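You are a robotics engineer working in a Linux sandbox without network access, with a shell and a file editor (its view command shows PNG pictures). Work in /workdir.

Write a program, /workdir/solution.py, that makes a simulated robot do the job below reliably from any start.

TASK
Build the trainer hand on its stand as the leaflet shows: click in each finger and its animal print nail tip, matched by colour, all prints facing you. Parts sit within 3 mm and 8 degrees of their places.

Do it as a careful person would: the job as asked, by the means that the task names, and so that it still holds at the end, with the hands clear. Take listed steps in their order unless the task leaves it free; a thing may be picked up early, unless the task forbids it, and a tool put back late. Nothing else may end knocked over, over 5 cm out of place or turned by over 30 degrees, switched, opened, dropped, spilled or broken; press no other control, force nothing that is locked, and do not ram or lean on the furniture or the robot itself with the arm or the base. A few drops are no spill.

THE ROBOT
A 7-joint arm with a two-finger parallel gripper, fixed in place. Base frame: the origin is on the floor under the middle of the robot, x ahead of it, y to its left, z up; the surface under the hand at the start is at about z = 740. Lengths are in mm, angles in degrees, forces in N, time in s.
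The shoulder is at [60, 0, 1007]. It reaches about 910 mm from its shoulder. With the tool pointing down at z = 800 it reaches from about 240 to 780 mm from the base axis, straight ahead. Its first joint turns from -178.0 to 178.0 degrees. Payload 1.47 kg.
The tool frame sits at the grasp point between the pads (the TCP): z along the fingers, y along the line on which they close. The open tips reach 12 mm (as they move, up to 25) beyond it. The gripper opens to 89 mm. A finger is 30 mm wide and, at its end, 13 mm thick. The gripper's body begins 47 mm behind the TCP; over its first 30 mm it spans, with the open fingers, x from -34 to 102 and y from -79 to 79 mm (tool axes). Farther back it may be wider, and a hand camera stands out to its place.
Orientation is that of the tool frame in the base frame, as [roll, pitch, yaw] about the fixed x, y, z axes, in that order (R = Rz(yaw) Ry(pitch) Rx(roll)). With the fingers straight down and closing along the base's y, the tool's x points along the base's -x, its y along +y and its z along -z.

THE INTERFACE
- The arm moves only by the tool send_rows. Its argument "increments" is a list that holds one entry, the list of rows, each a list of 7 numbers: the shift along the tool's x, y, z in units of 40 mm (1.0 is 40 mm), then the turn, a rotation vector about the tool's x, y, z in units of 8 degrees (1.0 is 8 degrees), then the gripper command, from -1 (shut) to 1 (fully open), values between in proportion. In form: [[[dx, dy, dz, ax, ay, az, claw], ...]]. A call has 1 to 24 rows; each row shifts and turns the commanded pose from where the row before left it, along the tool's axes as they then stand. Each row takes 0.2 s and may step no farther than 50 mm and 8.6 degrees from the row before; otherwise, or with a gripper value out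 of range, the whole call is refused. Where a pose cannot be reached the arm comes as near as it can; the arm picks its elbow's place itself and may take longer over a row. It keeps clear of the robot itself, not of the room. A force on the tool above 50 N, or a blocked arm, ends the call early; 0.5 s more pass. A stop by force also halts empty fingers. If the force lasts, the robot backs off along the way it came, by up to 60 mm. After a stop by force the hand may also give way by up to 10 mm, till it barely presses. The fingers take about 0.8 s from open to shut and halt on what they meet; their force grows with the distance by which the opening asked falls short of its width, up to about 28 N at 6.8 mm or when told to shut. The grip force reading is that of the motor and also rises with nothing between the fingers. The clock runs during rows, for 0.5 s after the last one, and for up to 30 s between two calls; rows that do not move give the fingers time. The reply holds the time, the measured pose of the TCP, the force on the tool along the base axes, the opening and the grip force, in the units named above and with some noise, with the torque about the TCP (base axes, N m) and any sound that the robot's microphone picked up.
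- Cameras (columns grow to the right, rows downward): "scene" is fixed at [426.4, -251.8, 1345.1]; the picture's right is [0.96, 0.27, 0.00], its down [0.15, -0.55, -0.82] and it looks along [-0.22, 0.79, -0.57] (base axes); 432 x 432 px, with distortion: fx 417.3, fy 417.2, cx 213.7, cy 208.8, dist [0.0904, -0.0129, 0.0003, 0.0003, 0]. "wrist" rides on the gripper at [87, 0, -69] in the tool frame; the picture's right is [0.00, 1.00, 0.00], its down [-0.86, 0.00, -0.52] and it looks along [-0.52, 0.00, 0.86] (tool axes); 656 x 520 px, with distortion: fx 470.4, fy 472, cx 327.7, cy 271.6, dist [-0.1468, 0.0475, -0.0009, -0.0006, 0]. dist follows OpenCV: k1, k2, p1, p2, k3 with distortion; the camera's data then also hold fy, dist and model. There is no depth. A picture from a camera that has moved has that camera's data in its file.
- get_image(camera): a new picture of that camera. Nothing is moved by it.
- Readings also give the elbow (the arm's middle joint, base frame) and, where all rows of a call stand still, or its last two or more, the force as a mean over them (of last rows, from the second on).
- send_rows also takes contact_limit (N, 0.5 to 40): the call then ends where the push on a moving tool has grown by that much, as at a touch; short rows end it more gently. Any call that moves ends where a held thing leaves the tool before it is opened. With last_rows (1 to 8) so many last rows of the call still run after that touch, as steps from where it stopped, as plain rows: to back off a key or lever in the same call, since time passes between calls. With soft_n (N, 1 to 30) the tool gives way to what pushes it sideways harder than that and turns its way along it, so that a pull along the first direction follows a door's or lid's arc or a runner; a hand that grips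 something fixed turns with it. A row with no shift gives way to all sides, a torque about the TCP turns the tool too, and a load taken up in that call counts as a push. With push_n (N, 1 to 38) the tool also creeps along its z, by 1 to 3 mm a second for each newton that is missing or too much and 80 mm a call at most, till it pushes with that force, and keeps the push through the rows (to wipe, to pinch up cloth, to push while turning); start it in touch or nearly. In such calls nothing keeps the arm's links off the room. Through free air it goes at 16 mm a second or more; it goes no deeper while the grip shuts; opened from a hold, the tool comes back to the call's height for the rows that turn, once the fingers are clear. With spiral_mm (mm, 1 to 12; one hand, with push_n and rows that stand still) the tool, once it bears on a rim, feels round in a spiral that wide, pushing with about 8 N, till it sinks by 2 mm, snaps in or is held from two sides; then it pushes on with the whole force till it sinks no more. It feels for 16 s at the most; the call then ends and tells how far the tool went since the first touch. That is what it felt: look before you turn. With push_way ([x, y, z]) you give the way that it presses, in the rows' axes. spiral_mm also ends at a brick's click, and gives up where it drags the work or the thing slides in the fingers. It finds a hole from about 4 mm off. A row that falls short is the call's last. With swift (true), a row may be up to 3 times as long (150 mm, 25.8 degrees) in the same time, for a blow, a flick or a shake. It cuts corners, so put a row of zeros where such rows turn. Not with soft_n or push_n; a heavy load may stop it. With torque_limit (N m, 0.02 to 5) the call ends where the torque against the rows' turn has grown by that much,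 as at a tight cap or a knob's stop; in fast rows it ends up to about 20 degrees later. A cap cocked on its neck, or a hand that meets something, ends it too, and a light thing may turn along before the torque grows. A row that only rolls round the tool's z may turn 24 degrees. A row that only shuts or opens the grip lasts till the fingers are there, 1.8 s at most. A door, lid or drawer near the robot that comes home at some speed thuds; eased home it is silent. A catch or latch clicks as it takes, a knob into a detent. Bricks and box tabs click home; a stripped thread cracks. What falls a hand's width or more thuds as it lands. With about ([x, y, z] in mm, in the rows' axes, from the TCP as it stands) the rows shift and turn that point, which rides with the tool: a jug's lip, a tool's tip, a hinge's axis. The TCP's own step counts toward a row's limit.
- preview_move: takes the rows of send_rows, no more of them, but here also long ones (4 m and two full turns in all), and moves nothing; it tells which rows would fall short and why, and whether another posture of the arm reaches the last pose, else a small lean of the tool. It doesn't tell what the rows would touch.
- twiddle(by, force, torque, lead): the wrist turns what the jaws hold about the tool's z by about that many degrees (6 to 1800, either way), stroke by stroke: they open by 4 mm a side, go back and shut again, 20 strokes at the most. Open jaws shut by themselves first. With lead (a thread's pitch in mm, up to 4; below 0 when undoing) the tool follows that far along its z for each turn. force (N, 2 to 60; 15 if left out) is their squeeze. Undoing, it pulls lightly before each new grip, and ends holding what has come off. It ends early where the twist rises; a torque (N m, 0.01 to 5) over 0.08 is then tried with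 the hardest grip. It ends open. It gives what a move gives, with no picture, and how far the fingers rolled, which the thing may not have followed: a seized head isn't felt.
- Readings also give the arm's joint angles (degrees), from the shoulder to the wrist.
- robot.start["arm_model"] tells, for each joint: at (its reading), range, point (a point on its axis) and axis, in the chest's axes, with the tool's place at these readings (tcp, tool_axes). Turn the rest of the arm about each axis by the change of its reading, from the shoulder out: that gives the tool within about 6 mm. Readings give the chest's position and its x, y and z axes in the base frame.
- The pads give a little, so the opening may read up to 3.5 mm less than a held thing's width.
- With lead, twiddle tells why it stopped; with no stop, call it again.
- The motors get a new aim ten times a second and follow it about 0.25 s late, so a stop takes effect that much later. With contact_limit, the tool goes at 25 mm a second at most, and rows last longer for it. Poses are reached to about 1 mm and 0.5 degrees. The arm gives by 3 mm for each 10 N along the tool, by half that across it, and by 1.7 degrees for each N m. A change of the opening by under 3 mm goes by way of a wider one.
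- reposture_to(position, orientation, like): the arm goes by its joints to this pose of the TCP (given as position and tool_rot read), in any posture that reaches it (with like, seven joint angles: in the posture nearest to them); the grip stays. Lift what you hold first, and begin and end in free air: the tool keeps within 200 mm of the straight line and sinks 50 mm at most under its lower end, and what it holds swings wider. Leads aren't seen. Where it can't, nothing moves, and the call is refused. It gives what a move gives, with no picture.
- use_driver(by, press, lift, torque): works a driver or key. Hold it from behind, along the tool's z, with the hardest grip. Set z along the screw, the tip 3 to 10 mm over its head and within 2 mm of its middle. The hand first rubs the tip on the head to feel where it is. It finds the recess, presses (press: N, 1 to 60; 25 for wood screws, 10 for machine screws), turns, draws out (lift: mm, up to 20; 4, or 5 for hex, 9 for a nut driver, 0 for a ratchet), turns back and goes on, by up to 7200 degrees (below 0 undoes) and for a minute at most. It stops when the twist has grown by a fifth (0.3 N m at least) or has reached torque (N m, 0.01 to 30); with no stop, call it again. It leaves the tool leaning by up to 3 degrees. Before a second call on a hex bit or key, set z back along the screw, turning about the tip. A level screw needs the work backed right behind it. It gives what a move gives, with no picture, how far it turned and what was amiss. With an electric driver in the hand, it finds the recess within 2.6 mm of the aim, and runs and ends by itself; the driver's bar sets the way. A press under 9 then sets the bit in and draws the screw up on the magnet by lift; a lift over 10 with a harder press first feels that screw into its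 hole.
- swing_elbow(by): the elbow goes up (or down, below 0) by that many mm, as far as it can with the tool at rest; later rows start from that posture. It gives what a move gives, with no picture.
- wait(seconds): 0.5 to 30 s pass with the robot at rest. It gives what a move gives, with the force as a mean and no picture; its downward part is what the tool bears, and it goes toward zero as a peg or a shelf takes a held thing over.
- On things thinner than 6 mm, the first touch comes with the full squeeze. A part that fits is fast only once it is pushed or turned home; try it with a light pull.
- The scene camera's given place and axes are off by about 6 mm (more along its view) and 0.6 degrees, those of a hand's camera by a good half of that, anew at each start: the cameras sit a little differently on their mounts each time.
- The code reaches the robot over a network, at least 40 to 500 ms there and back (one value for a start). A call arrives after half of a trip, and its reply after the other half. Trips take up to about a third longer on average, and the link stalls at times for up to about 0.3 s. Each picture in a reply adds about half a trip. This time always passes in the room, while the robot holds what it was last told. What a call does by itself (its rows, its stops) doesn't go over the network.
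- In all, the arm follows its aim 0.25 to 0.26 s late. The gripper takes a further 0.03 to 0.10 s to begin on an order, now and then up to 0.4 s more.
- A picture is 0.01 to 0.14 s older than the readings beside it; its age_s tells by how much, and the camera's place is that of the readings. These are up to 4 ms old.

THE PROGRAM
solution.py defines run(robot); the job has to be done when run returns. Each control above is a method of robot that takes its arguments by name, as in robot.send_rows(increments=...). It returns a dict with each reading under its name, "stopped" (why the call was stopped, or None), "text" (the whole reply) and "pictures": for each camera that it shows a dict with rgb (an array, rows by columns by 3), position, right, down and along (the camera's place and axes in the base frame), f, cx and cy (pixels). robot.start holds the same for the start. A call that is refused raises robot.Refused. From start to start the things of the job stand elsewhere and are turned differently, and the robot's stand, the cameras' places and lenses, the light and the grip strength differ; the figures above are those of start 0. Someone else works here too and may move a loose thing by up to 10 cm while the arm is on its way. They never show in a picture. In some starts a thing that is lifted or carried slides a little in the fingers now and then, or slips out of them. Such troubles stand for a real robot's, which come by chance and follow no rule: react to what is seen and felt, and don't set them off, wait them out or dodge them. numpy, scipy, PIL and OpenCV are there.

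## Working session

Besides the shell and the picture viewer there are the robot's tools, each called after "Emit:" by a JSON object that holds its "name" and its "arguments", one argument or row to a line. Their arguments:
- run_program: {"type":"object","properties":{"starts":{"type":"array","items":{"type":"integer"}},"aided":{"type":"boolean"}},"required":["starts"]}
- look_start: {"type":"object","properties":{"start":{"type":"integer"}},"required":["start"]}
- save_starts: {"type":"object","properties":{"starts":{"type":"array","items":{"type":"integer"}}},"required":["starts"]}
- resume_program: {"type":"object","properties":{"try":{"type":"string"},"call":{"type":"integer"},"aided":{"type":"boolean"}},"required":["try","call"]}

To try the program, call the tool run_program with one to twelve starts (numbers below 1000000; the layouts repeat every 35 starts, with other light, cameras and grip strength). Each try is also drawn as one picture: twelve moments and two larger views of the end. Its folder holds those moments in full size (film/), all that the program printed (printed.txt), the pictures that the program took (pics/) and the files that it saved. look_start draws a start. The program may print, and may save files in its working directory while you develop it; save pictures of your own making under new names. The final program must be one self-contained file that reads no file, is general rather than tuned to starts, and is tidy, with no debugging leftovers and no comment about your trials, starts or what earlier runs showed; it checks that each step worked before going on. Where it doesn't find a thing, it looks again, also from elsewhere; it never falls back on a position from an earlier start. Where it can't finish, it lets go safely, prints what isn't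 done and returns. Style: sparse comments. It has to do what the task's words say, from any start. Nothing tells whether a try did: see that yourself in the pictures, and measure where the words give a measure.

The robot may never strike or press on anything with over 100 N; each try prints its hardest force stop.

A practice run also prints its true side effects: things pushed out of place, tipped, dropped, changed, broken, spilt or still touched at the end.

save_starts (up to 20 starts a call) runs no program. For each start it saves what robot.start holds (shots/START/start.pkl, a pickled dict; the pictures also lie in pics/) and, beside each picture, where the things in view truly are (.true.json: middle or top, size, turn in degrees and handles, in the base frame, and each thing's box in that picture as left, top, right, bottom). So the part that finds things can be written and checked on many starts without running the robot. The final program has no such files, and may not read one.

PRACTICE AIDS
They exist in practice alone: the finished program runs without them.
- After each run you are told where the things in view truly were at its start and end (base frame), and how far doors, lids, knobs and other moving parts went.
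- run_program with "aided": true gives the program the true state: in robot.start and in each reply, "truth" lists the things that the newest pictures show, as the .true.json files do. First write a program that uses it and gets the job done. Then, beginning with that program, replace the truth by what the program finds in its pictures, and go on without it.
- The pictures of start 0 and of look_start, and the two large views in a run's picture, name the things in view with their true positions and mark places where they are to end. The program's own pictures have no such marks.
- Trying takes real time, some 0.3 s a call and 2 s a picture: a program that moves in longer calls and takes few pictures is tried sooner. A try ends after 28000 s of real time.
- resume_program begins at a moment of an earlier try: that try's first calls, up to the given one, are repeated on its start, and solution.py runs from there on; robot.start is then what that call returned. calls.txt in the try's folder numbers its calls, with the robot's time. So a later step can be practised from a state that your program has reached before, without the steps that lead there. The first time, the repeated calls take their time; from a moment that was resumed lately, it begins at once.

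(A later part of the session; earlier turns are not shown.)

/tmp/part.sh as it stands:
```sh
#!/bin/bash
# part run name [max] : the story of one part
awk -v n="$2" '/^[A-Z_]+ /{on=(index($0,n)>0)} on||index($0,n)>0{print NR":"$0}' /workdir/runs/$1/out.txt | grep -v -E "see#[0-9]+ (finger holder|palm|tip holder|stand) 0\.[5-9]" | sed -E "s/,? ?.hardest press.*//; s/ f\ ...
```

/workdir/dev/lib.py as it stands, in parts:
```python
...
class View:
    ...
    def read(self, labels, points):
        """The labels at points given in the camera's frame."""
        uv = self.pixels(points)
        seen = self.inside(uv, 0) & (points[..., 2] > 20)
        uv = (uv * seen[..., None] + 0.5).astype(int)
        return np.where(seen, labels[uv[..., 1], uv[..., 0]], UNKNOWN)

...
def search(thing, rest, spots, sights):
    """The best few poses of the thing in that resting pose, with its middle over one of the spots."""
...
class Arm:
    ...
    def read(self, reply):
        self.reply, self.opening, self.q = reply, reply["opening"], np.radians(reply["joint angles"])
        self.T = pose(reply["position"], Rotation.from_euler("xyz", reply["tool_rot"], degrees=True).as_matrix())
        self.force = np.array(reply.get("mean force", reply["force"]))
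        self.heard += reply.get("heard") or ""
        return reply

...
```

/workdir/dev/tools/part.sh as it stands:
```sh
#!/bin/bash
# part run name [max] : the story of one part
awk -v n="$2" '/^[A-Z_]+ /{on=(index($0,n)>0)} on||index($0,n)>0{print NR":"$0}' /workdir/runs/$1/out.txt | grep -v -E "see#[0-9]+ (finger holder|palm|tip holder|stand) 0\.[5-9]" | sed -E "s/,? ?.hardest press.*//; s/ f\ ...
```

Emit:
{"name": "run_program", "arguments": {
  "starts": [140,141,143,145,146,149],
  "aided": true
}}

```text
start 140: the program ran to its end; ended at 3493 s after 1874 calls; force stops 0; side effects: ph leopard on the floor; picture: runs/026_start140/film.png
truly, at the start (base frame, mm): hand stand middle [167.0, 460.0, 761.0], turned 116.0 degrees; trainer palm middle [74.0, 641.0, 802.0], turned 92.0 degrees; trainer thumb middle [270.0, 367.0, 750.0], turned 159.0 degrees; leopard nail tip middle [373.0, 235.0, 771.0], turned -69.0 degrees; trainer index finger middle [423.0, 571.0, 750.0], turned -68.0 degrees; zebra nail tip middle [334.0, 333.0, 771.0], turned -69.0 degrees; trainer middle finger middle [257.0, 645.0, 789.0], turned -45.0 degrees; tiger nail tip middle [385.0, 202.0, 771.0], turned -69.0 degrees; trainer ring finger middle [351.0, 551.0, 786.0], turned -45.0 degrees; snake nail tip middle [360.0, 268.0, 771.0], turned -69.0 degrees; trainer little finger middle [242.0, 559.0, 749.0], turned -121.0 degrees; cheetah nail tip middle [347.0, 300.0, 771.0], turned -69.0 degrees; purple stacking jar middle [578.0, 168.0, 756.0], turned 135.0 degrees; tip holder middle [360.0, 268.0, 750.0], turned -69.0 degrees; marble foot middle [692.0, 69.0, 751.0], turned -45.0 degrees; tower lid middle [642.0, 246.0, 747.0], turned 135.0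 degrees
truly, at the end (base frame, mm): hand stand middle [167.0, 460.0, 761.0], turned 145.0 degrees; trainer palm middle [155.0, 468.0, 820.0], turned -33.0 degrees; trainer thumb middle [112.0, 497.0, 861.0], turned -34.0 degrees; trainer index finger middle [138.0, 479.0, 905.0], turned -32.0 degrees; zebra nail tip middle [296.0, 397.0, 742.0], turned -100.0 degrees; trainer middle finger middle [158.0, 467.0, 912.0], turned -33.0 degrees; tiger nail tip middle [251.0, 339.0, 742.0], turned 154.0 degrees; trainer ring finger middle [177.0, 454.0, 906.0], turned -33.0 degrees; snake nail tip middle [261.0, 571.0, 742.0], turned -53.0 degrees; trainer little finger middle [198.0, 440.0, 895.0], turned -33.0 degrees; cheetah nail tip middle [198.0, 434.0, 920.0], turned -36.0 degrees; tip holder middle [356.0, 266.0, 750.0], turned -67.0 degrees; finger holder middle [289.0, 614.0, 750.0], turned -45.0 degrees
Setback: the leopard nail tip slipped out
Setback: the leopard nail tip slipped out
Setback: the cheetah nail tip slipped out
Setback: the jaws missed the leopard nail tip
Setback: the zebra nail tip slipped out
Setback: the jaws missed the zebra nail tip
Setback: the jaws missed the zebra nail tip
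Setback: the jaws missed the zebra nail tip
Setback: the jaws missed the zebra nail tip
Setback: the jaws missed the zebra nail tip
Setback: the jaws missed the zebra nail tip
Setback: the jaws missed the zebra nail tip
Setback: the jaws missed the zebra nail tip
Setback: the jaws missed the zebra nail tip
Setback: the jaws missed the zebra nail tip
Setback: the jaws missed the zebra nail tip
Setback: the jaws missed the zebra nail tip
Setback: the jaws missed the zebra nail tip
Setback: the jaws missed the zebra nail tip
Setback: a closer look does not show the leopard nail tip
Setback: the jaws missed the zebra nail tip
Setback: the snake nail tip slipped out
Setback: a closer look does not show the leopard nail tip
Setback: the jaws missed the snake nail tip
Setback: the jaws missed the snake nail tip
Setback: a closer look does not show the leopard nail tip
Setback: the jaws missed the snake nail tip
Setback: the jaws missed the snake nail tip
Setback: a closer look does not show the leopard nail tip
Setback: the jaws missed the snake nail tip
Setback: a closer look does not show the leopard nail tip
Setback: the jaws missed the snake nail tip
Setback: the tiger nail tip slipped out
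Setback: the tiger nail tip did not go in
Setback: the tiger nail tip slipped out
Setback: a closer look does not show the leopard nail tip
Setback: a closer look shows no way to grip the tiger nail tip
Setback: a closer look does not show the snake nail tip
Setback: a closer look does not show the leopard nail tip
Setback: the jaws missed the snake nail tip
Setback: a closer look shows no way to grip the tiger nail tip
Not fitted: leopard nail tip, zebra nail tip, snake nail tip, tiger nail tip

start 141: the program ran to its end; ended at 2599 s after 1430 calls; force stops 0; side effects: none; picture: runs/026_start141/film.png
truly, at the start (base frame, mm): hand stand middle [246.0, 430.0, 761.0], turned -45.0 degrees; trainer palm middle [105.0, 552.0, 802.0], turned -65.0 degrees; trainer thumb middle [138.0, 389.0, 750.0], turned 142.0 degrees; leopard nail tip middle [425.0, 227.0, 771.0], turned -85.0 degrees; trainer index finger middle [337.0, 477.0, 750.0], turned -53.0 degrees; zebra nail tip middle [416.0, 332.0, 771.0], turned -85.0 degrees; trainer middle finger middle [299.0, 643.0, 789.0], turned -45.0 degrees; tiger nail tip middle [428.0, 192.0, 771.0], turned -85.0 degrees; trainer ring finger middle [393.0, 549.0, 786.0], turned -45.0 degrees; snake nail tip middle [422.0, 262.0, 771.0], turned -85.0 degrees; trainer little finger middle [294.0, 509.0, 749.0], turned 48.0 degrees; cheetah nail tip middle [419.0, 297.0, 771.0], turned -85.0 degrees; tip holder middle [422.0, 262.0, 750.0], turned -85.0 degrees; finger holder middle [330.0, 612.0, 750.0], turned -45.0 degrees
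truly, at the end (base frame, mm): hand stand middle [246.0, 430.0, 761.0], turned -45.0 degrees; trainer palm middle [236.0, 440.0, 820.0], turned -47.0 degrees; trainer thumb middle [201.0, 478.0, 861.0], turned -47.0 degrees; leopard nail tip middle [193.0, 479.0, 886.0], turned -50.0 degrees; trainer index finger middle [222.0, 455.0, 905.0], turned -47.0 degrees; zebra nail tip middle [217.0, 454.0, 937.0], turned -47.0 degrees; trainer middle finger middle [238.0, 438.0, 912.0], turned -47.0 degrees; tiger nail tip middle [226.0, 607.0, 742.0], turned 32.0 degrees; trainer ring finger middle [254.0, 421.0, 906.0], turned -47.0 degrees; snake nail tip middle [361.0, 407.0, 742.0], turned -126.0 degrees; trainer little finger middle [271.0, 403.0, 895.0], turned -47.0 degrees; cheetah nail tip middle [270.0, 397.0, 920.0], turned -47.0 degrees; tip holder middle [414.0, 260.0, 750.0], turned -82.0 degrees; finger holder middle [330.0, 612.0, 750.0], turned -45.0 degrees
Setback: the leopard nail tip slipped out
Setback: the leopard nail tip can't be set down as it sits in the jaws
Setback: the cheetah nail tip slipped out
Setback: the zebra nail tip slipped out
Setback: the cheetah nail tip is not where it was
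Setback: the snake nail tip slipped out
Setback: the jaws missed the snake nail tip
Setback: the jaws missed the snake nail tip
Setback: the jaws missed the snake nail tip
Setback: the jaws missed the snake nail tip
Setback: a closer look shows no way to grip the snake nail tip
Setback: the tiger nail tip slipped out
Setback: the jaws missed the tiger nail tip
Setback: the jaws missed the snake nail tip
Setback: the jaws missed the snake nail tip
Setback: the jaws missed the snake nail tip
Setback: the jaws missed the snake nail tip
Setback: the jaws missed the snake nail tip
Setback: the jaws missed the tiger nail tip
Setback: the jaws missed the tiger nail tip
Not fitted: snake nail tip, tiger nail tip

start 143: the program ran to its end; ended at 2249 s after 1235 calls; force stops 0; side effects: none; picture: runs/026_start143/film.png
truly, at the start (base frame, mm): hand stand middle [332.0, 391.0, 761.0], turned -121.0 degrees; trainer palm middle [232.0, 564.0, 802.0], turned -54.0 degrees; trainer thumb middle [563.0, 357.0, 750.0], turned 66.0 degrees; leopard nail tip middle [467.0, 161.0, 771.0], turned -34.0 degrees; trainer index finger middle [533.0, 493.0, 750.0], turned -45.0 degrees; zebra nail tip middle [380.0, 220.0, 771.0], turned -34.0 degrees; trainer middle finger middle [363.0, 539.0, 789.0], turned -45.0 degrees; tiger nail tip middle [497.0, 141.0, 771.0], turned -34.0 degrees; trainer ring finger middle [457.0, 445.0, 786.0], turned -45.0 degrees; snake nail tip middle [438.0, 181.0, 771.0], turned -34.0 degrees; trainer little finger middle [452.0, 577.0, 749.0], turned -86.0 degrees; cheetah nail tip middle [409.0, 201.0, 771.0], turned -34.0 degrees; tip holder middle [439.0, 181.0, 750.0], turned -34.0 degrees; purple stacking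 jar middle [684.0, 62.0, 756.0], turned 135.0 degrees; finger holder middle [395.0, 508.0, 750.0], turned -45.0 degrees; tower lid middle [748.0, 140.0, 747.0], turned 135.0 degrees
truly, at the end (base frame, mm): hand stand middle [330.0, 391.0, 761.0], turned -45.0 degrees; trainer palm middle [321.0, 402.0, 820.0], turned -48.0 degrees; trainer thumb middle [287.0, 440.0, 861.0], turned -48.0 degrees; leopard nail tip middle [206.0, 465.0, 742.0], turned -174.0 degrees; trainer index finger middle [307.0, 417.0, 905.0], turned -47.0 degrees; zebra nail tip middle [302.0, 416.0, 937.0], turned -47.0 degrees; trainer middle finger middle [323.0, 399.0, 912.0], turned -48.0 degrees; tiger nail tip middle [373.0, 259.0, 742.0], turned 68.0 degrees; trainer ring finger middle [338.0, 382.0, 906.0], turned -47.0 degrees; snake nail tip middle [458.0, 318.0, 742.0], turned -161.0 degrees; trainer little finger middle [355.0, 363.0, 895.0], turned -49.0 degrees; cheetah nail tip middle [354.0, 358.0, 920.0], turned -48.0 degrees; finger holder middle [395.0, 508.0, 750.0], turned -45.0 degrees; tip holder middle [436.0, 179.0, 750.0], turned -34.0 degrees
Setback: the leopard nail tip slipped out
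Setback: the leopard nail tip slipped out
Setback: the cheetah nail tip slipped out
Setback: the zebra nail tip slipped out
Setback: the arm did not get there
Setback: the arm did not get there
Setback: the arm did not get there
Setback: the snake nail tip slipped out
Setback: the jaws missed the snake nail tip
Setback: the jaws missed the snake nail tip
Setback: the jaws missed the snake nail tip
Setback: the tiger nail tip slipped out
Setback: the jaws missed the tiger nail tip
Setback: the jaws missed the tiger nail tip
Setback: the jaws missed the tiger nail tip
Setback: the arm did not get there
Setback: the arm did not get there
Setback: the arm did not get there
Setback: the arm did not get there
Setback: the jaws missed the leopard nail tip
Setback: the table could not be looked over
Setback: the jaws missed the snake nail tip
Setback: the jaws missed the snake nail tip
Setback: the jaws missed the snake nail tip
Setback: the tiger nail tip slipped out
Setback: a closer look shows no way to grip the tiger nail tip
Not fitted: leopard nail tip, snake nail tip, tiger nail tip

start 145: the program ran to its end; ended at 3219 s after 1485 calls; force stops 0; side effects: none; picture: runs/026_start145/film.png
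truly, at the start (base frame, mm): hand stand middle [331.0, 274.0, 761.0], turned -47.0 degrees; trainer palm middle [291.0, 417.0, 802.0], turned 35.0 degrees; trainer thumb middle [201.0, 352.0, 750.0], turned 84.0 degrees; leopard nail tip middle [474.0, 123.0, 771.0], turned -47.0 degrees; trainer index finger middle [394.0, 535.0, 785.0], turned -57.0 degrees; zebra nail tip middle [402.0, 200.0, 771.0], turned -47.0 degrees; trainer middle finger middle [346.0, 607.0, 789.0], turned -57.0 degrees; tiger nail tip middle [498.0, 97.0, 771.0], turned -47.0 degrees; trainer ring finger middle [419.0, 496.0, 786.0], turned -57.0 degrees; snake nail tip middle [450.0, 148.0, 771.0], turned -47.0 degrees; trainer little finger middle [411.0, 572.0, 749.0], turned 17.0 degrees; cheetah nail tip middle [426.0, 174.0, 771.0], turned -47.0 degrees; tip holder middle [450.0, 149.0, 750.0], turned -47.0 degrees; finger holder middle [371.0, 570.0, 750.0], turned -57.0 degrees; trainer hand leaflet middle [664.0, 616.0, 873.0], turned -45.0 degrees
truly, at the end (base frame, mm): hand stand middle [331.0, 274.0, 761.0], turned -47.0 degrees; trainer palm middle [321.0, 284.0, 820.0], turned -49.0 degrees; trainer thumb middle [287.0, 323.0, 861.0], turned -48.0 degrees; leopard nail tip middle [488.0, 396.0, 742.0], turned -115.0 degrees; trainer index finger middle [308.0, 300.0, 905.0], turned -48.0 degrees; zebra nail tip middle [374.0, 219.0, 742.0], turned -39.0 degrees; trainer middle finger middle [323.0, 282.0, 912.0], turned -49.0 degrees; trainer ring finger middle [338.0, 264.0, 906.0], turned -49.0 degrees; snake nail tip middle [380.0, 210.0, 742.0], turned 127.0 degrees; trainer little finger middle [355.0, 245.0, 895.0], turned -49.0 degrees; cheetah nail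 tip middle [354.0, 240.0, 920.0], turned -50.0 degrees; tip holder middle [448.0, 148.0, 750.0], turned -46.0 degrees
Setback: the leopard nail tip slipped out
Setback: the jaws missed the leopard nail tip
Setback: the jaws missed the leopard nail tip
Setback: the jaws missed the leopard nail tip
Setback: the jaws missed the leopard nail tip
Setback: the jaws missed the leopard nail tip
Setback: the jaws missed the leopard nail tip
Setback: the jaws missed the leopard nail tip
Setback: the jaws missed the leopard nail tip
Setback: the jaws missed the leopard nail tip
Setback: the jaws missed the leopard nail tip
Setback: the jaws missed the leopard nail tip
Setback: the jaws missed the leopard nail tip
Setback: the jaws missed the leopard nail tip
Setback: the jaws missed the leopard nail tip
Setback: the jaws missed the leopard nail tip
Setback: the cheetah nail tip slipped out
Setback: the zebra nail tip slipped out
Setback: the snake nail tip slipped out
Setback: the tiger nail tip slipped out
Not fitted: leopard nail tip, zebra nail tip, snake nail tip, tiger nail tip

start 146: the program ran to its end; ended at 2114 s after 1027 calls; force stops 0; side effects: ph leopard on the floor; picture: runs/026_start146/film.png
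truly, at the start (base frame, mm): hand stand middle [249.0, 513.0, 761.0], turned 126.0 degrees; trainer palm middle [131.0, 650.0, 802.0], turned 116.0 degrees; trainer thumb middle [319.0, 575.0, 753.0], turned 103.0 degrees; leopard nail tip middle [407.0, 290.0, 771.0], turned -67.0 degrees; trainer index finger middle [390.0, 660.0, 750.0], turned -153.0 degrees; zebra nail tip middle [366.0, 387.0, 771.0], turned -67.0 degrees; trainer middle finger middle [292.0, 680.0, 789.0], turned -45.0 degrees; tiger nail tip middle [421.0, 258.0, 771.0], turned -67.0 degrees; trainer ring finger middle [387.0, 586.0, 786.0], turned -45.0 degrees; snake nail tip middle [393.0, 323.0, 771.0], turned -67.0 degrees; trainer little finger middle [327.0, 646.0, 778.0], turned -45.0 degrees; cheetah nail tip middle [379.0, 355.0, 771.0], turned -67.0 degrees
truly, at the end (base frame, mm): hand stand middle [250.0, 514.0, 761.0], turned 142.0 degrees; trainer palm middle [239.0, 523.0, 820.0], turned -37.0 degrees; trainer thumb middle [198.0, 554.0, 861.0], turned -36.0 degrees; trainer index finger middle [223.0, 536.0, 905.0], turned -36.0 degrees; zebra nail tip middle [213.0, 415.0, 742.0], turned 18.0 degrees; trainer middle finger middle [242.0, 521.0, 912.0], turned -37.0 degrees; tiger nail tip middle [340.0, 461.0, 742.0], turned 33.0 degrees; trainer ring finger middle [260.0, 507.0, 906.0], turned -37.0 degrees; snake nail tip middle [426.0, 540.0, 742.0], turned 73.0 degrees; trainer little finger middle [280.0, 492.0, 895.0], turned -37.0 degrees; cheetah nail tip middle [281.0, 486.0, 920.0], turned -39.0 degrees; tip holder middle [391.0, 322.0, 750.0], turned -66.0 degrees; finger holder middle [324.0, 649.0, 750.0], turned -46.0 degrees
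Setback: the leopard nail tip slipped out
Setback: the cheetah nail tip slipped out
Setback: the zebra nail tip slipped out
Setback: the snake nail tip slipped out
Setback: the tiger nail tip slipped out
Setback: the leopard nail tip slipped out
Setback: the leopard nail tip slipped out
Setback: the zebra nail tip is not where it was
Setback: the jaws missed the zebra nail tip
Setback: the jaws missed the zebra nail tip
Setback: the jaws missed the zebra nail tip
Setback: the jaws missed the zebra nail tip
Setback: the jaws missed the zebra nail tip
Setback: the jaws missed the zebra nail tip
Setback: the arm did not get there
Setback: the snake nail tip slipped out
Setback: the jaws missed the tiger nail tip
Not fitted: leopard nail tip, zebra nail tip, snake nail tip, tiger nail tip

start 149: the program ran to its end; ended at 2464 s after 1438 calls; force stops 0; side effects: none; picture: runs/026_start149/film.png
truly, at the start (base frame, mm): hand stand middle [218.0, 399.0, 761.0], turned 131.0 degrees; trainer palm middle [119.0, 570.0, 802.0], turned -30.0 degrees; trainer thumb middle [235.0, 655.0, 750.0], turned 31.0 degrees; leopard nail tip middle [383.0, 197.0, 771.0], turned -60.0 degrees; trainer index finger middle [374.0, 483.0, 750.0], turned -136.0 degrees; zebra nail tip middle [331.0, 289.0, 771.0], turned -60.0 degrees; trainer middle finger middle [291.0, 490.0, 789.0], turned -38.0 degrees; tiger nail tip middle [401.0, 166.0, 771.0], turned -60.0 degrees; trainer ring finger middle [396.0, 408.0, 786.0], turned -38.0 degrees; snake nail tip middle [366.0, 227.0, 771.0], turned -60.0 degrees; trainer little finger middle [305.0, 627.0, 749.0], turned 174.0 degrees; cheetah nail tip middle [348.0, 258.0, 771.0], turned -60.0 degrees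; finger holder middle [326.0, 463.0, 750.0], turned -38.0 degrees; tip holder middle [366.0, 228.0, 750.0], turned -60.0 degrees
truly, at the end (base frame, mm): hand stand middle [218.0, 399.0, 761.0], turned 131.0 degrees; trainer palm middle [208.0, 408.0, 820.0], turned -43.0 degrees; trainer thumb middle [170.0, 443.0, 861.0], turned -43.0 degrees; leopard nail tip middle [106.0, 424.0, 742.0], turned -21.0 degrees; trainer index finger middle [193.0, 422.0, 905.0], turned -43.0 degrees; zebra nail tip middle [188.0, 420.0, 937.0], turned -42.0 degrees; trainer middle finger middle [210.0, 406.0, 912.0], turned -43.0 degrees; tiger nail tip middle [278.0, 432.0, 742.0], turned -133.0 degrees; trainer ring finger middle [227.0, 390.0, 906.0], turned -43.0 degrees; snake nail tip middle [379.0, 333.0, 742.0], turned 61.0 degrees; trainer little finger middle [246.0, 373.0, 895.0], turned -42.0 degrees; cheetah nail tip middle [245.0, 367.0, 920.0], turned -43.0 degrees; finger holder middle [326.0, 463.0, 750.0], turned -38.0 degrees; tip holder middle [364.0, 222.0, 750.0], turned -62.0 degrees
Setback: the little finger slipped out
Setback: the leopard nail tip slipped out
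Setback: the leopard nail tip slipped out
Setback: the cheetah nail tip slipped out
Setback: the zebra nail tip slipped out
Setback: the snake nail tip slipped out
Setback: the jaws missed the snake nail tip
Setback: the tiger nail tip slipped out
Setback: the jaws missed the leopard nail tip
Setback: the arm did not get there
Setback: the jaws missed the leopard nail tip
Setback: the jaws missed the leopard nail tip
Setback: the table could not be looked over
Setback: the jaws missed the leopard nail tip
Setback: the table could not be looked over
Setback: the jaws missed the snake nail tip
Setback: the jaws missed the leopard nail tip
Setback: the jaws missed the leopard nail tip
Setback: the table could not be looked over
Setback: the table could not be looked over
Setback: the snake nail tip slipped out
Setback: the jaws missed the snake nail tip
Setback: a closer look shows no way to grip the snake nail tip
Setback: the jaws missed the snake nail tip
Setback: the jaws missed the snake nail tip
Not fitted: leopard nail tip, snake nail tip, tiger nail tip
```

```bash
cd /workdir/dev; /tmp/part.sh 026_start145 leopard 1 34; cat > /tmp/st.py <<'E'
import re,sys,glob,collections
rows=[]
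for f in sorted(glob.glob('/workdir/runs/%s*/out.txt'%sys.argv[1])):
    L=open(f).read().split('\n'); up={}
    for i,l in enumerate(L):
        m=re.match(r"\s+locate (\w+) nail tip \('\[.*?\]', -?\d+, '\[(.*?)\]', (.*?)\)",l)
        if m: up[m[1]]=(m[2],m[3])
        m=re.match(r'TAKE (\w+) nail',l)
        if m:
            blk=[]
            for x in L[i+1:]:
                if re.match('[A-Z]',x): break
                blk.append(x)
            t=[x for x in blk if "1.5}" in x]; pl=[x for x in blk if ' plan' in x]
            if t:
                o=[re.search(r' o(-?[\d.]+)',x)[1] for x in blk if re.match(r'\s+\{\} ',x)]
                print(f.split('/')[-2][-3:],m[1][:4],'up',up[m[1]][0].split()[1],re.search(r"t(\d+) w(\d+)",pl[-1])[0],re.search(r'dz\S+',t[0])[0],'MISS' if any('missed' in x for x in blk) else 'ok  ',o[:1],end=' | ')
E
/tmp/py /tmp/st.py 026 | tr '|' '\n' | sed "s/[]['\'']//g" | awk '{print $4,$5,$6,$7,$8,$9}' | sort | awk '{printf "%s; ", $0}'
```

```text
 locate leopardN [474 123 770], -48, [0.00 -0.00 1.00], tip holder TRUE@16 [474 123 771] y-47 t0
 plan leopardN [thumb t12 w4 c0.8]
143:TAKE leopardN @478s call 231
 see#47 leopardN 0.84 d[-0.1 -0.5 0] r[0.3 -0.1 1.8] 
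 plan leopardN [thumb t12 w4 c0.8]
 cl3 dz1.1 494s p[472.0, 124.0, 805.9] o23.3 
  dz0.1 498s p[471.2, 125.7, 803.9] o2.9 
148:DROP leopardN f0.55 [364 237 1050]
  dz1.0 506s p[364.4, 237.2, 1049.8] o0.2 
 locate leopardN False TRUE@262 [524 277 742] y-155 t89
 locate leopardN [525 277 742], 26, [-0.01 1.00 -0.06], None TRUE@262 [524 277 742] y-155 t89
159:EXAMINE leopardN @546s call 262
 locate leopardN [524 277 740], -155, [-0.04 -1.00 0.01], None TRUE@268 [524 277 742] y-155 t89
 see#49 leopardN 0.80 d[-0.1 0 -0.2] r[0.4 -0.4 0.2] 
 plan leopardN [table t103 w11 c0.3, tip holder t31 w11 c0.0, thumb t12 w4 c1.1]
163:TAKE leopardN @556s call 268
 see#50 leopardN 0.53 d[0.3 -0.6 0.6] r[-1.9 0 0.6] 
 plan leopardN [table t105 w13 c0.3, tip holder t33 w12 c0.0, thumb t12 w4 c1.1]
 cl3 dz0.6 575s p[527.0, 271.4, 773.8] o24.8 
 cl1.5 dz4.2 582s p[528.0, 270.1, 768.4] o24.8 stop10 the force 
  dz2.1 584s p[528.7, 271.0, 770.5] o0.0 
169: !! TROUBLE the jaws missed the leopardN 585s p[527.4, 270.1, 768.3] o24.8 
 locate leopardN False TRUE@299 [524 277 742] y-154 t89
 locate leopardN [524 278 742], -154, [-0.05 -1.00 -0.01], None TRUE@299 [524 277 742] y-154 t89
179:EXAMINE leopardN @624s call 299
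 locate leopardN [524 278 741], -154, [-0.05 -1.00 0.03], None TRUE@304 [524 277 742] y-154 t89
 see#52 leopardN 0.82 d[-0.1 0 -0.2] r[0.4 -0.1 -0.1] 
 plan leopardN [tip holder t30 w12 c0.0, thumb t12 w4 c0.8]
183:TAKE leopardN @632s call 304
 see#53 leopardN 0.88 d[-0.1 0.3 0] r[1.8 0.3 1.3] 
 plan leopardN [tip holder t29 w13 c0.0, thumb t12 w4 c0.8]
 cl3 dz-0.5 653s p[531.6, 258.8, 770.8] o24.1 
 cl1.5 dz3.9 657s p[533.2, 259.4, 766.2] o24.1 stop7 the force 
  dz2.0 659s p[534.1, 259.1, 768.2] o0.1 
     ; -0.99 t90 w14 dz3.7 MISS 0.0; -1.00 t100 w13 dz4.0 MISS 0.3; -1.00 t101 w11 dz4.0 MISS 0.0; -1.00 t101 w12 dz4.1 MISS 0.0; -1.00 t102 w11 dz4.4 MISS 0.0; -1.00 t102 w12 dz4.2 MISS 0.1; -1.00 t102 w13 dz4.0 MISS 0.1; -1.00 t103 w13 dz4.0 MISS 0.0; -1.00 t104 w13 dz4.0 MISS 0.3; -1.00 t105 w13 dz3.9 MISS 0.1; -1.00 t105 w13 dz4.2 MISS 0.0; -1.00 t105 w13 dz4.3 MISS 0.0; -1.00 t106 w13 dz4.2 MISS 0.0; -1.00 t106 w14 dz4.0 MISS 0.2; -1.00 t116 w12 dz4.0 MISS 0.2; -1.00 t133 w11 dz4.0 MISS 0.0; -1.00 t135 w11 dz4.1 MISS 0.0; -1.00 t139 w11 dz4.1 MISS 0.2; -1.00 t28 w13 dz3.9 MISS 0.0; -1.00 t28 w13 dz4.0 MISS 0.1; -1.00 t29 w12 dz3.9 MISS 0.0; -1.00 t29 w12 dz4.2 MISS 0.0; -1.00 t29 w13 dz3.9 MISS 0.1; -1.00 t29 w13 dz3.9 MISS 0.3; -1.00 t29 w13 dz4.2 MISS 0.0; -1.00 t29 w13 dz4.2 MISS 0.0; -1.00 t30 w13 dz4.1 MISS 0.0; -1.00 t30 w14 dz4.0 MISS 0.0; -1.00 t30 w14 dz4.1 MISS 0.0; -1.00 t31 w12 dz4.1 MISS 0.0; -1.00 t31 w13 dz4.1 MISS 0.2; -1.00 t32 w12 dz3.9 MISS 0.1; -1.00 t32 w12 dz4.2 MISS 0.1; -1.00 t32 w13 dz4.0 MISS 0.0; -1.00 t32 w13 dz4.0 MISS 0.0; -1.00 t33 w11 dz4.0 MISS 0.3; -1.00 t34 w12 dz4.2 ok 11.9; -1.00 t37 w12 dz4.1 MISS 0.1; -1.00 t39 w10 dz4.0 MISS 0.0; -1.00 t39 w12 dz4.1 MISS 0.0; -1.00 t42 w12 dz4.3 MISS 0.0; -1.00 t46 w13 dz4.1 MISS 0.0; -1.00 t59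 w14 dz4.1 MISS 0.2; -1.00 t60 w13 dz4.0 MISS 0.1; -1.00 t60 w13 dz4.2 MISS 0.2; -1.00 t61 w13 dz4.1 MISS 0.0; -1.00 t61 w13 dz4.1 MISS 0.0; -1.00 t62 w13 dz3.9 MISS 0.2; -1.00 t62 w13 dz3.9 MISS 0.4; -1.00 t70 w14 dz3.8 MISS 0.3; -1.00 t71 w13 dz3.9 MISS 0.1; -1.00 t71 w14 dz3.7 MISS 0.3; -1.00 t71 w14 dz4.0 MISS 0.0; -1.00 t72 w12 dz4.2 MISS 0.0; -1.00 t72 w13 dz4.0 MISS 0.1; -1.00 t72 w14 dz4.0 MISS 0.3; -1.00 t73 w12 dz4.0 MISS 0.0; -1.00 t73 w14 dz3.9 MISS 0.2; -1.00 t73 w14 dz4.0 MISS 0.0; -1.00 t74 w12 dz4.2 MISS 0.1; -1.00 t75 w11 dz4.2 MISS 0.1; -1.00 t75 w12 dz4.0 MISS 0.0; -1.00 t75 w12 dz4.1 MISS 0.0; -1.00 t75 w13 dz4.1 MISS 0.1; -1.00 t76 w12 dz4.1 MISS 0.0; -1.00 t76 w13 dz4.0 MISS 0.0; -1.00 t85 w14 dz3.9 MISS 0.3; -1.00 t86 w14 dz3.9 MISS 0.0; -1.00 t87 w14 dz4.0 MISS 0.0; -1.00 t90 w13 dz4.2 MISS 0.1; -1.00 t91 w14 dz3.8 MISS 0.0; 0.99 t28 w14 dz6.3 MISS 0.0; 0.99 t32 w14 dz4.0 ok 13.8; 0.99 t40 w11 dz4.2 MISS 0.1; 0.99 t51 w14 dz4.0 ok 13.2; 0.99 t90 w12 dz4.1 MISS 0.0; 0.99 t93 w14 dz3.9 ok 13.9; 1.00 t105 w13 dz4.1 MISS 0.2; 1.00 t106 w14 dz3.8 ok 14.0; 1.00 t142 w14 dz4.1 ok 14.0; 1.00 t148 w14 dz4.1 ok 13.5; 1.00 t29 w14 dz3.8 ok 13.4; 1.00 t30 w14 dz3.8 ok 13.2; 1.00 t32 w14 dz4.0 ok 12.9; 1.00 t32 w14 dz4.2 ok 13.3; 1.00 t34 w14 dz3.7 ok 13.7; 1.00 t35 w14 dz6.9 MISS 0.1; 1.00 t36 w14 dz3.9 ok 12.9; 1.00 t36 w14 dz3.9 ok 13.4; 1.00 t37 w14 dz4.0 ok 13.2; 1.00 t39 w14 dz3.9 ok 12.4; 1.00 t42 w14 dz3.9 ok 13.3; 1.00 t43 w14 dz4.0 ok 13.0; 1.00 t49 w14 dz4.1 ok 13.6; 1.00 t62 w14 dz4.0 ok 14.0; 1.00 t92 w14 dz3.8 ok 13.0; 1.00 t92 w14 dz3.9 ok 13.2; 1.00 t92 w14 dz4.3 ok 13.1; 
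```

```bash
cd /workdir; ls; ls dev dev/src dev/tools; wc -l dev/src/*.py; cat dev/stress.txt; cat solution.py; cat dev/devrun.py; cat dev/build.sh; ls /tmp/*.py /tmp/*.sh /tmp/lg /tmp/om /tmp/py 2>/dev/null | head -80
```

```text
dev
pics
runs
shots
solution.py
start0
dev:
__pycache__
arm.py
base.py
body.pkl
build.sh
cal.pkl
collect.py
devrun.py
exp1.py
exp2.py
exp3.py
exp4.py
exp5.py
exp6.py
exp7.py
exp8.py
fing.pkl
fit_fingers.py
fit_nail.py
fit_palm.py
harness.py
joint.py
labels.pkl
layouts.py
lib.py
mont.py
shape.py
simplan.py
src
stress.txt
sub.py
tools
vis.py

dev/src:
a_geometry.py
b_models.py
c_vision.py
d_arm.py
e_bench.py
f_plan.py
g_job.py

dev/tools:
all.sh
d1.py
d4.py
h1.py
h2.py
lg
om
part.sh
py
sp.sh
sum.py
w1.py
    95 dev/src/a_geometry.py
   250 dev/src/b_models.py
   280 dev/src/c_vision.py
   284 dev/src/d_arm.py
   288 dev/src/e_bench.py
   257 dev/src/f_plan.py
   600 dev/src/g_job.py
  2054 total
dict(N=1)
import sys; sys.path.insert(0,'/workdir/dev')
from devrun import run
from harness import *
import lib,os,traceback
OUT=None; SET=[]
def log(*a): print(*a,file=OUT,flush=True)
def fm(x,d=1): return '['+' '.join('%.*f'%(d,v) for v in x)+']'
def true(t):
    if t.name not in TRUE: return ''
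    n,x=TRUE[t.name]; return 'TRUE@%d %s y%.0f t%.0f'%(n,fm(x['centre'],0),x['yaw'],x['tilt'])
def instrument():
    n=[0]
    oi=Bench.inspect
    def inspect(s,t,views,look_alikes=False):
        T0=t.T; m0=t.middle; r=oi(s,t,views,look_alikes)
        if len(views)==1:
            n[0]+=1
            try:
                im=overlay(views[0],[t],s.known()); c=np.clip(views[0].pixels(apply(views[0].parent(t),t.middle))*2,[300,300],[1012,740]).astype(int)
                cv2.imwrite('o%03d.jpg'%n[0],im[c[1]-300:c[1]+300,c[0]-300:c[0]+300][::-1,::-1,::-1])
            except Exception as e: log('overlay',e)
        log('   see#%d %s %.2f d%s r%s'%(n[0],t.name,r,fm(t.middle-m0),fm(turn_of(inv(T0)@t.T))),'held' if t.held else '')
        return r
    Bench.inspect=inspect
    ol=Bench.locate
    def locate(s,t,*a,**k):
        r=ol(s,t,*a,**k); log('   locate',t.name,r and (fm(t.middle,0),round(bearing(t.T[:,0])),fm(t.T[2,:3],2),t.base and t.base.name),true(t)); return r
    Bench.locate=locate
    om=Job.moves
    def moves(s,p,*a,**k):
        t0=time.time(); r=om(s,p,*a,**k)
        if getattr(s,'dry',0): return r
        if not p.held or not r or time.time()-t0>4: log(' plan',p.name,[('%s t%d w%.0f c%.1f'%(b.name if b else 'table',np.degrees(np.arccos(-g.T[2,2])),g.width,g.cost)) for g,b,T in r],'%.1fs'%(time.time()-t0))
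        return r
    Job.moves=moves
    osh=Job.shut_in
    def shut_in(s):
        s.dry=1; t0=time.time(); r=osh(s); s.dry=0; log(' shut_in',[p.name for p in r],'%.0fs'%(time.time()-t0)); return r
    Job.shut_in=shut_in
    def wrapm(name):
        o=getattr(Job,name)
        def f(s,*a,**k):
            log('%s %s @%.0fs call %d'%(name.upper(),' '.join(x.name for x in (s.load,)+a if isinstance(x,Thing)),s.arm.reply['clock'],s.arm.robot.n))
            if s.table is not None: pickle.dump(state_of(s),open('state%d.pkl'%s.arm.robot.n,'wb'))
            try: return o(s,*a,**k)
            except Trouble as e: log('  !! TROUBLE',e,brief(s.arm)); raise
            finally:
                if name=='survey' and s.table is not None: pickle.dump(({t.name:(t.T,t.base and t.base.name) for t in s.bench.things},s.table,s.bench.room,s.arm.mount),open('bench%d.pkl'%s.surveys,'wb'))
        setattr(Job,name,f)
    for name in('survey','take','place','face_front','check_hand','put_down','examine','drag'): wrapm(name)
    os_=Arm.settle
    def settle(s,T,*a,**k):
        n0=s.robot.n; os_(s,T,*a,**k); SET.append((s.robot.n-n0,distance(s.T,T),angle(s.T,T)))
    Arm.settle=settle
    of=Arm.follow
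    def follow(s,path,**o):
        r=of(s,path,**o)
        if o: s.peak=[v for k,v in s.reply.items() if k.startswith('hardest')]
        if o or not r or (len(path)<=3 and s.width==0 and all(T is path[0] for T in path) and s.reply['gripper_force']>5 and getattr(s,'_w',1)!=0):
            log('     ',{k:v for k,v in o.items() if k!='push_way'},'dz%.1f'%(s.T[2,3]-path[-1][2,3]),*(['pk',str(s.peak[0])[:5]] if o and s.peak else []),brief(s))
        s._w=s.width
        return r
    Arm.follow=follow
def stress(robot,odds):
    rng=np.random.default_rng(int(abs(robot.start['pictures']['wrist']['f'])*1000)+odds.get('seed',0)); done=set(); op=Job.place
    def place(s,base,T):
        p,A=s.load,s.arm; kind='N' if p in s.bench.nails else 'F' if p in s.bench.fingers else 'P'
        if p not in done:
            done.add(p)
            if rng.random()<odds.get(kind,0):
                goal=shifted(T,UP*40)@inv(p.T); legs=A.route(goal,s.bench.hazards(),p) or []
                f=max(rng.uniform(-.3,1.05),0); top=max([L[0][2,3] for L in legs]+[A.aim[2,3]])
                if f>0:
                    q=A.aim[:3,3]*(1-f)+goal[:3,3]*f; q[2]=A.aim[2,3]+(top-A.aim[2,3])*min(1,f*4)
                    A.travel(pose(q,(A.aim if f<.5 else goal)[:3,:3]),s.bench.hazards(),p)
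                log('DROP',p.name,'f%.2f'%f,fm(A.T[:3,3],0)); A.grip(min(A.opening+12,OPEN)); A.grip(0,2); s.check_load()
        return op(s,base,T)
    Job.place=place
def run(robot):
    global OUT
    OUT=open('out.txt','w'); robot=Spy(robot); instrument(); stress(robot,eval(open('/workdir/dev/stress.txt').read())); t0=time.time()
    J=Job(robot)
    try: J.build()
    except Exception: log(traceback.format_exc()); print(traceback.format_exc()[-600:])
    B=J.bench
    for t in B.fingers+B.nails:
        if t.fast and t.T is not None: log('  rel',t.name,fm(untwist(inv(B.home(t)[1])@t.local)))
    S=np.array(SET+[(1,0,0)]); log('settle calls %.1f err mean %.2f max %.2f ang %.2f max %.2f'%(S[:,0].mean(),S[:,1].mean(),S[:,1].max(),S[:,2].mean(),S[:,2].max()))
    log('END real %.0fs cpu %.0fs'%(time.time()-t0,time.process_time()))
#!/bin/bash
cd /workdir/dev; cat src/*.py > lib.py
/tmp/a1.py
/tmp/a2.py
/tmp/all.sh
/tmp/b1.py
/tmp/b2.py
/tmp/c1.py
/tmp/c2.py
/tmp/callno.py
/tmp/d1.py
/tmp/d2.py
/tmp/d3.py
/tmp/d4.py
/tmp/d5.py
/tmp/d6.py
/tmp/e.py
/tmp/e1.py
/tmp/e2.py
/tmp/e3.py
/tmp/e4.py
/tmp/e5.py
/tmp/e6.py
/tmp/e7.py
/tmp/e8.py
/tmp/ed.py
/tmp/ex.py
/tmp/h1.py
/tmp/h2.py
/tmp/h3.py
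/tmp/ins.py
/tmp/j1.py
/tmp/j2.py
/tmp/j3.py
/tmp/k1.py
/tmp/k2.py
/tmp/lg
/tmp/m.py
/tmp/m1.py
/tmp/m2.py
/tmp/om
/tmp/part.sh
/tmp/pf.py
/tmp/py
/tmp/r1.py
/tmp/r2.py
/tmp/s1.py
/tmp/sp.sh
/tmp/st.py
/tmp/sum.py
/tmp/t.py
/tmp/t1.py
/tmp/t2.py
/tmp/t3.py
/tmp/t4.py
/tmp/t5.py
/tmp/t6.py
/tmp/t7.py
/tmp/w1.py
/tmp/w2.py
/tmp/z1.py
/tmp/z2.py
/tmp/z3.py
```

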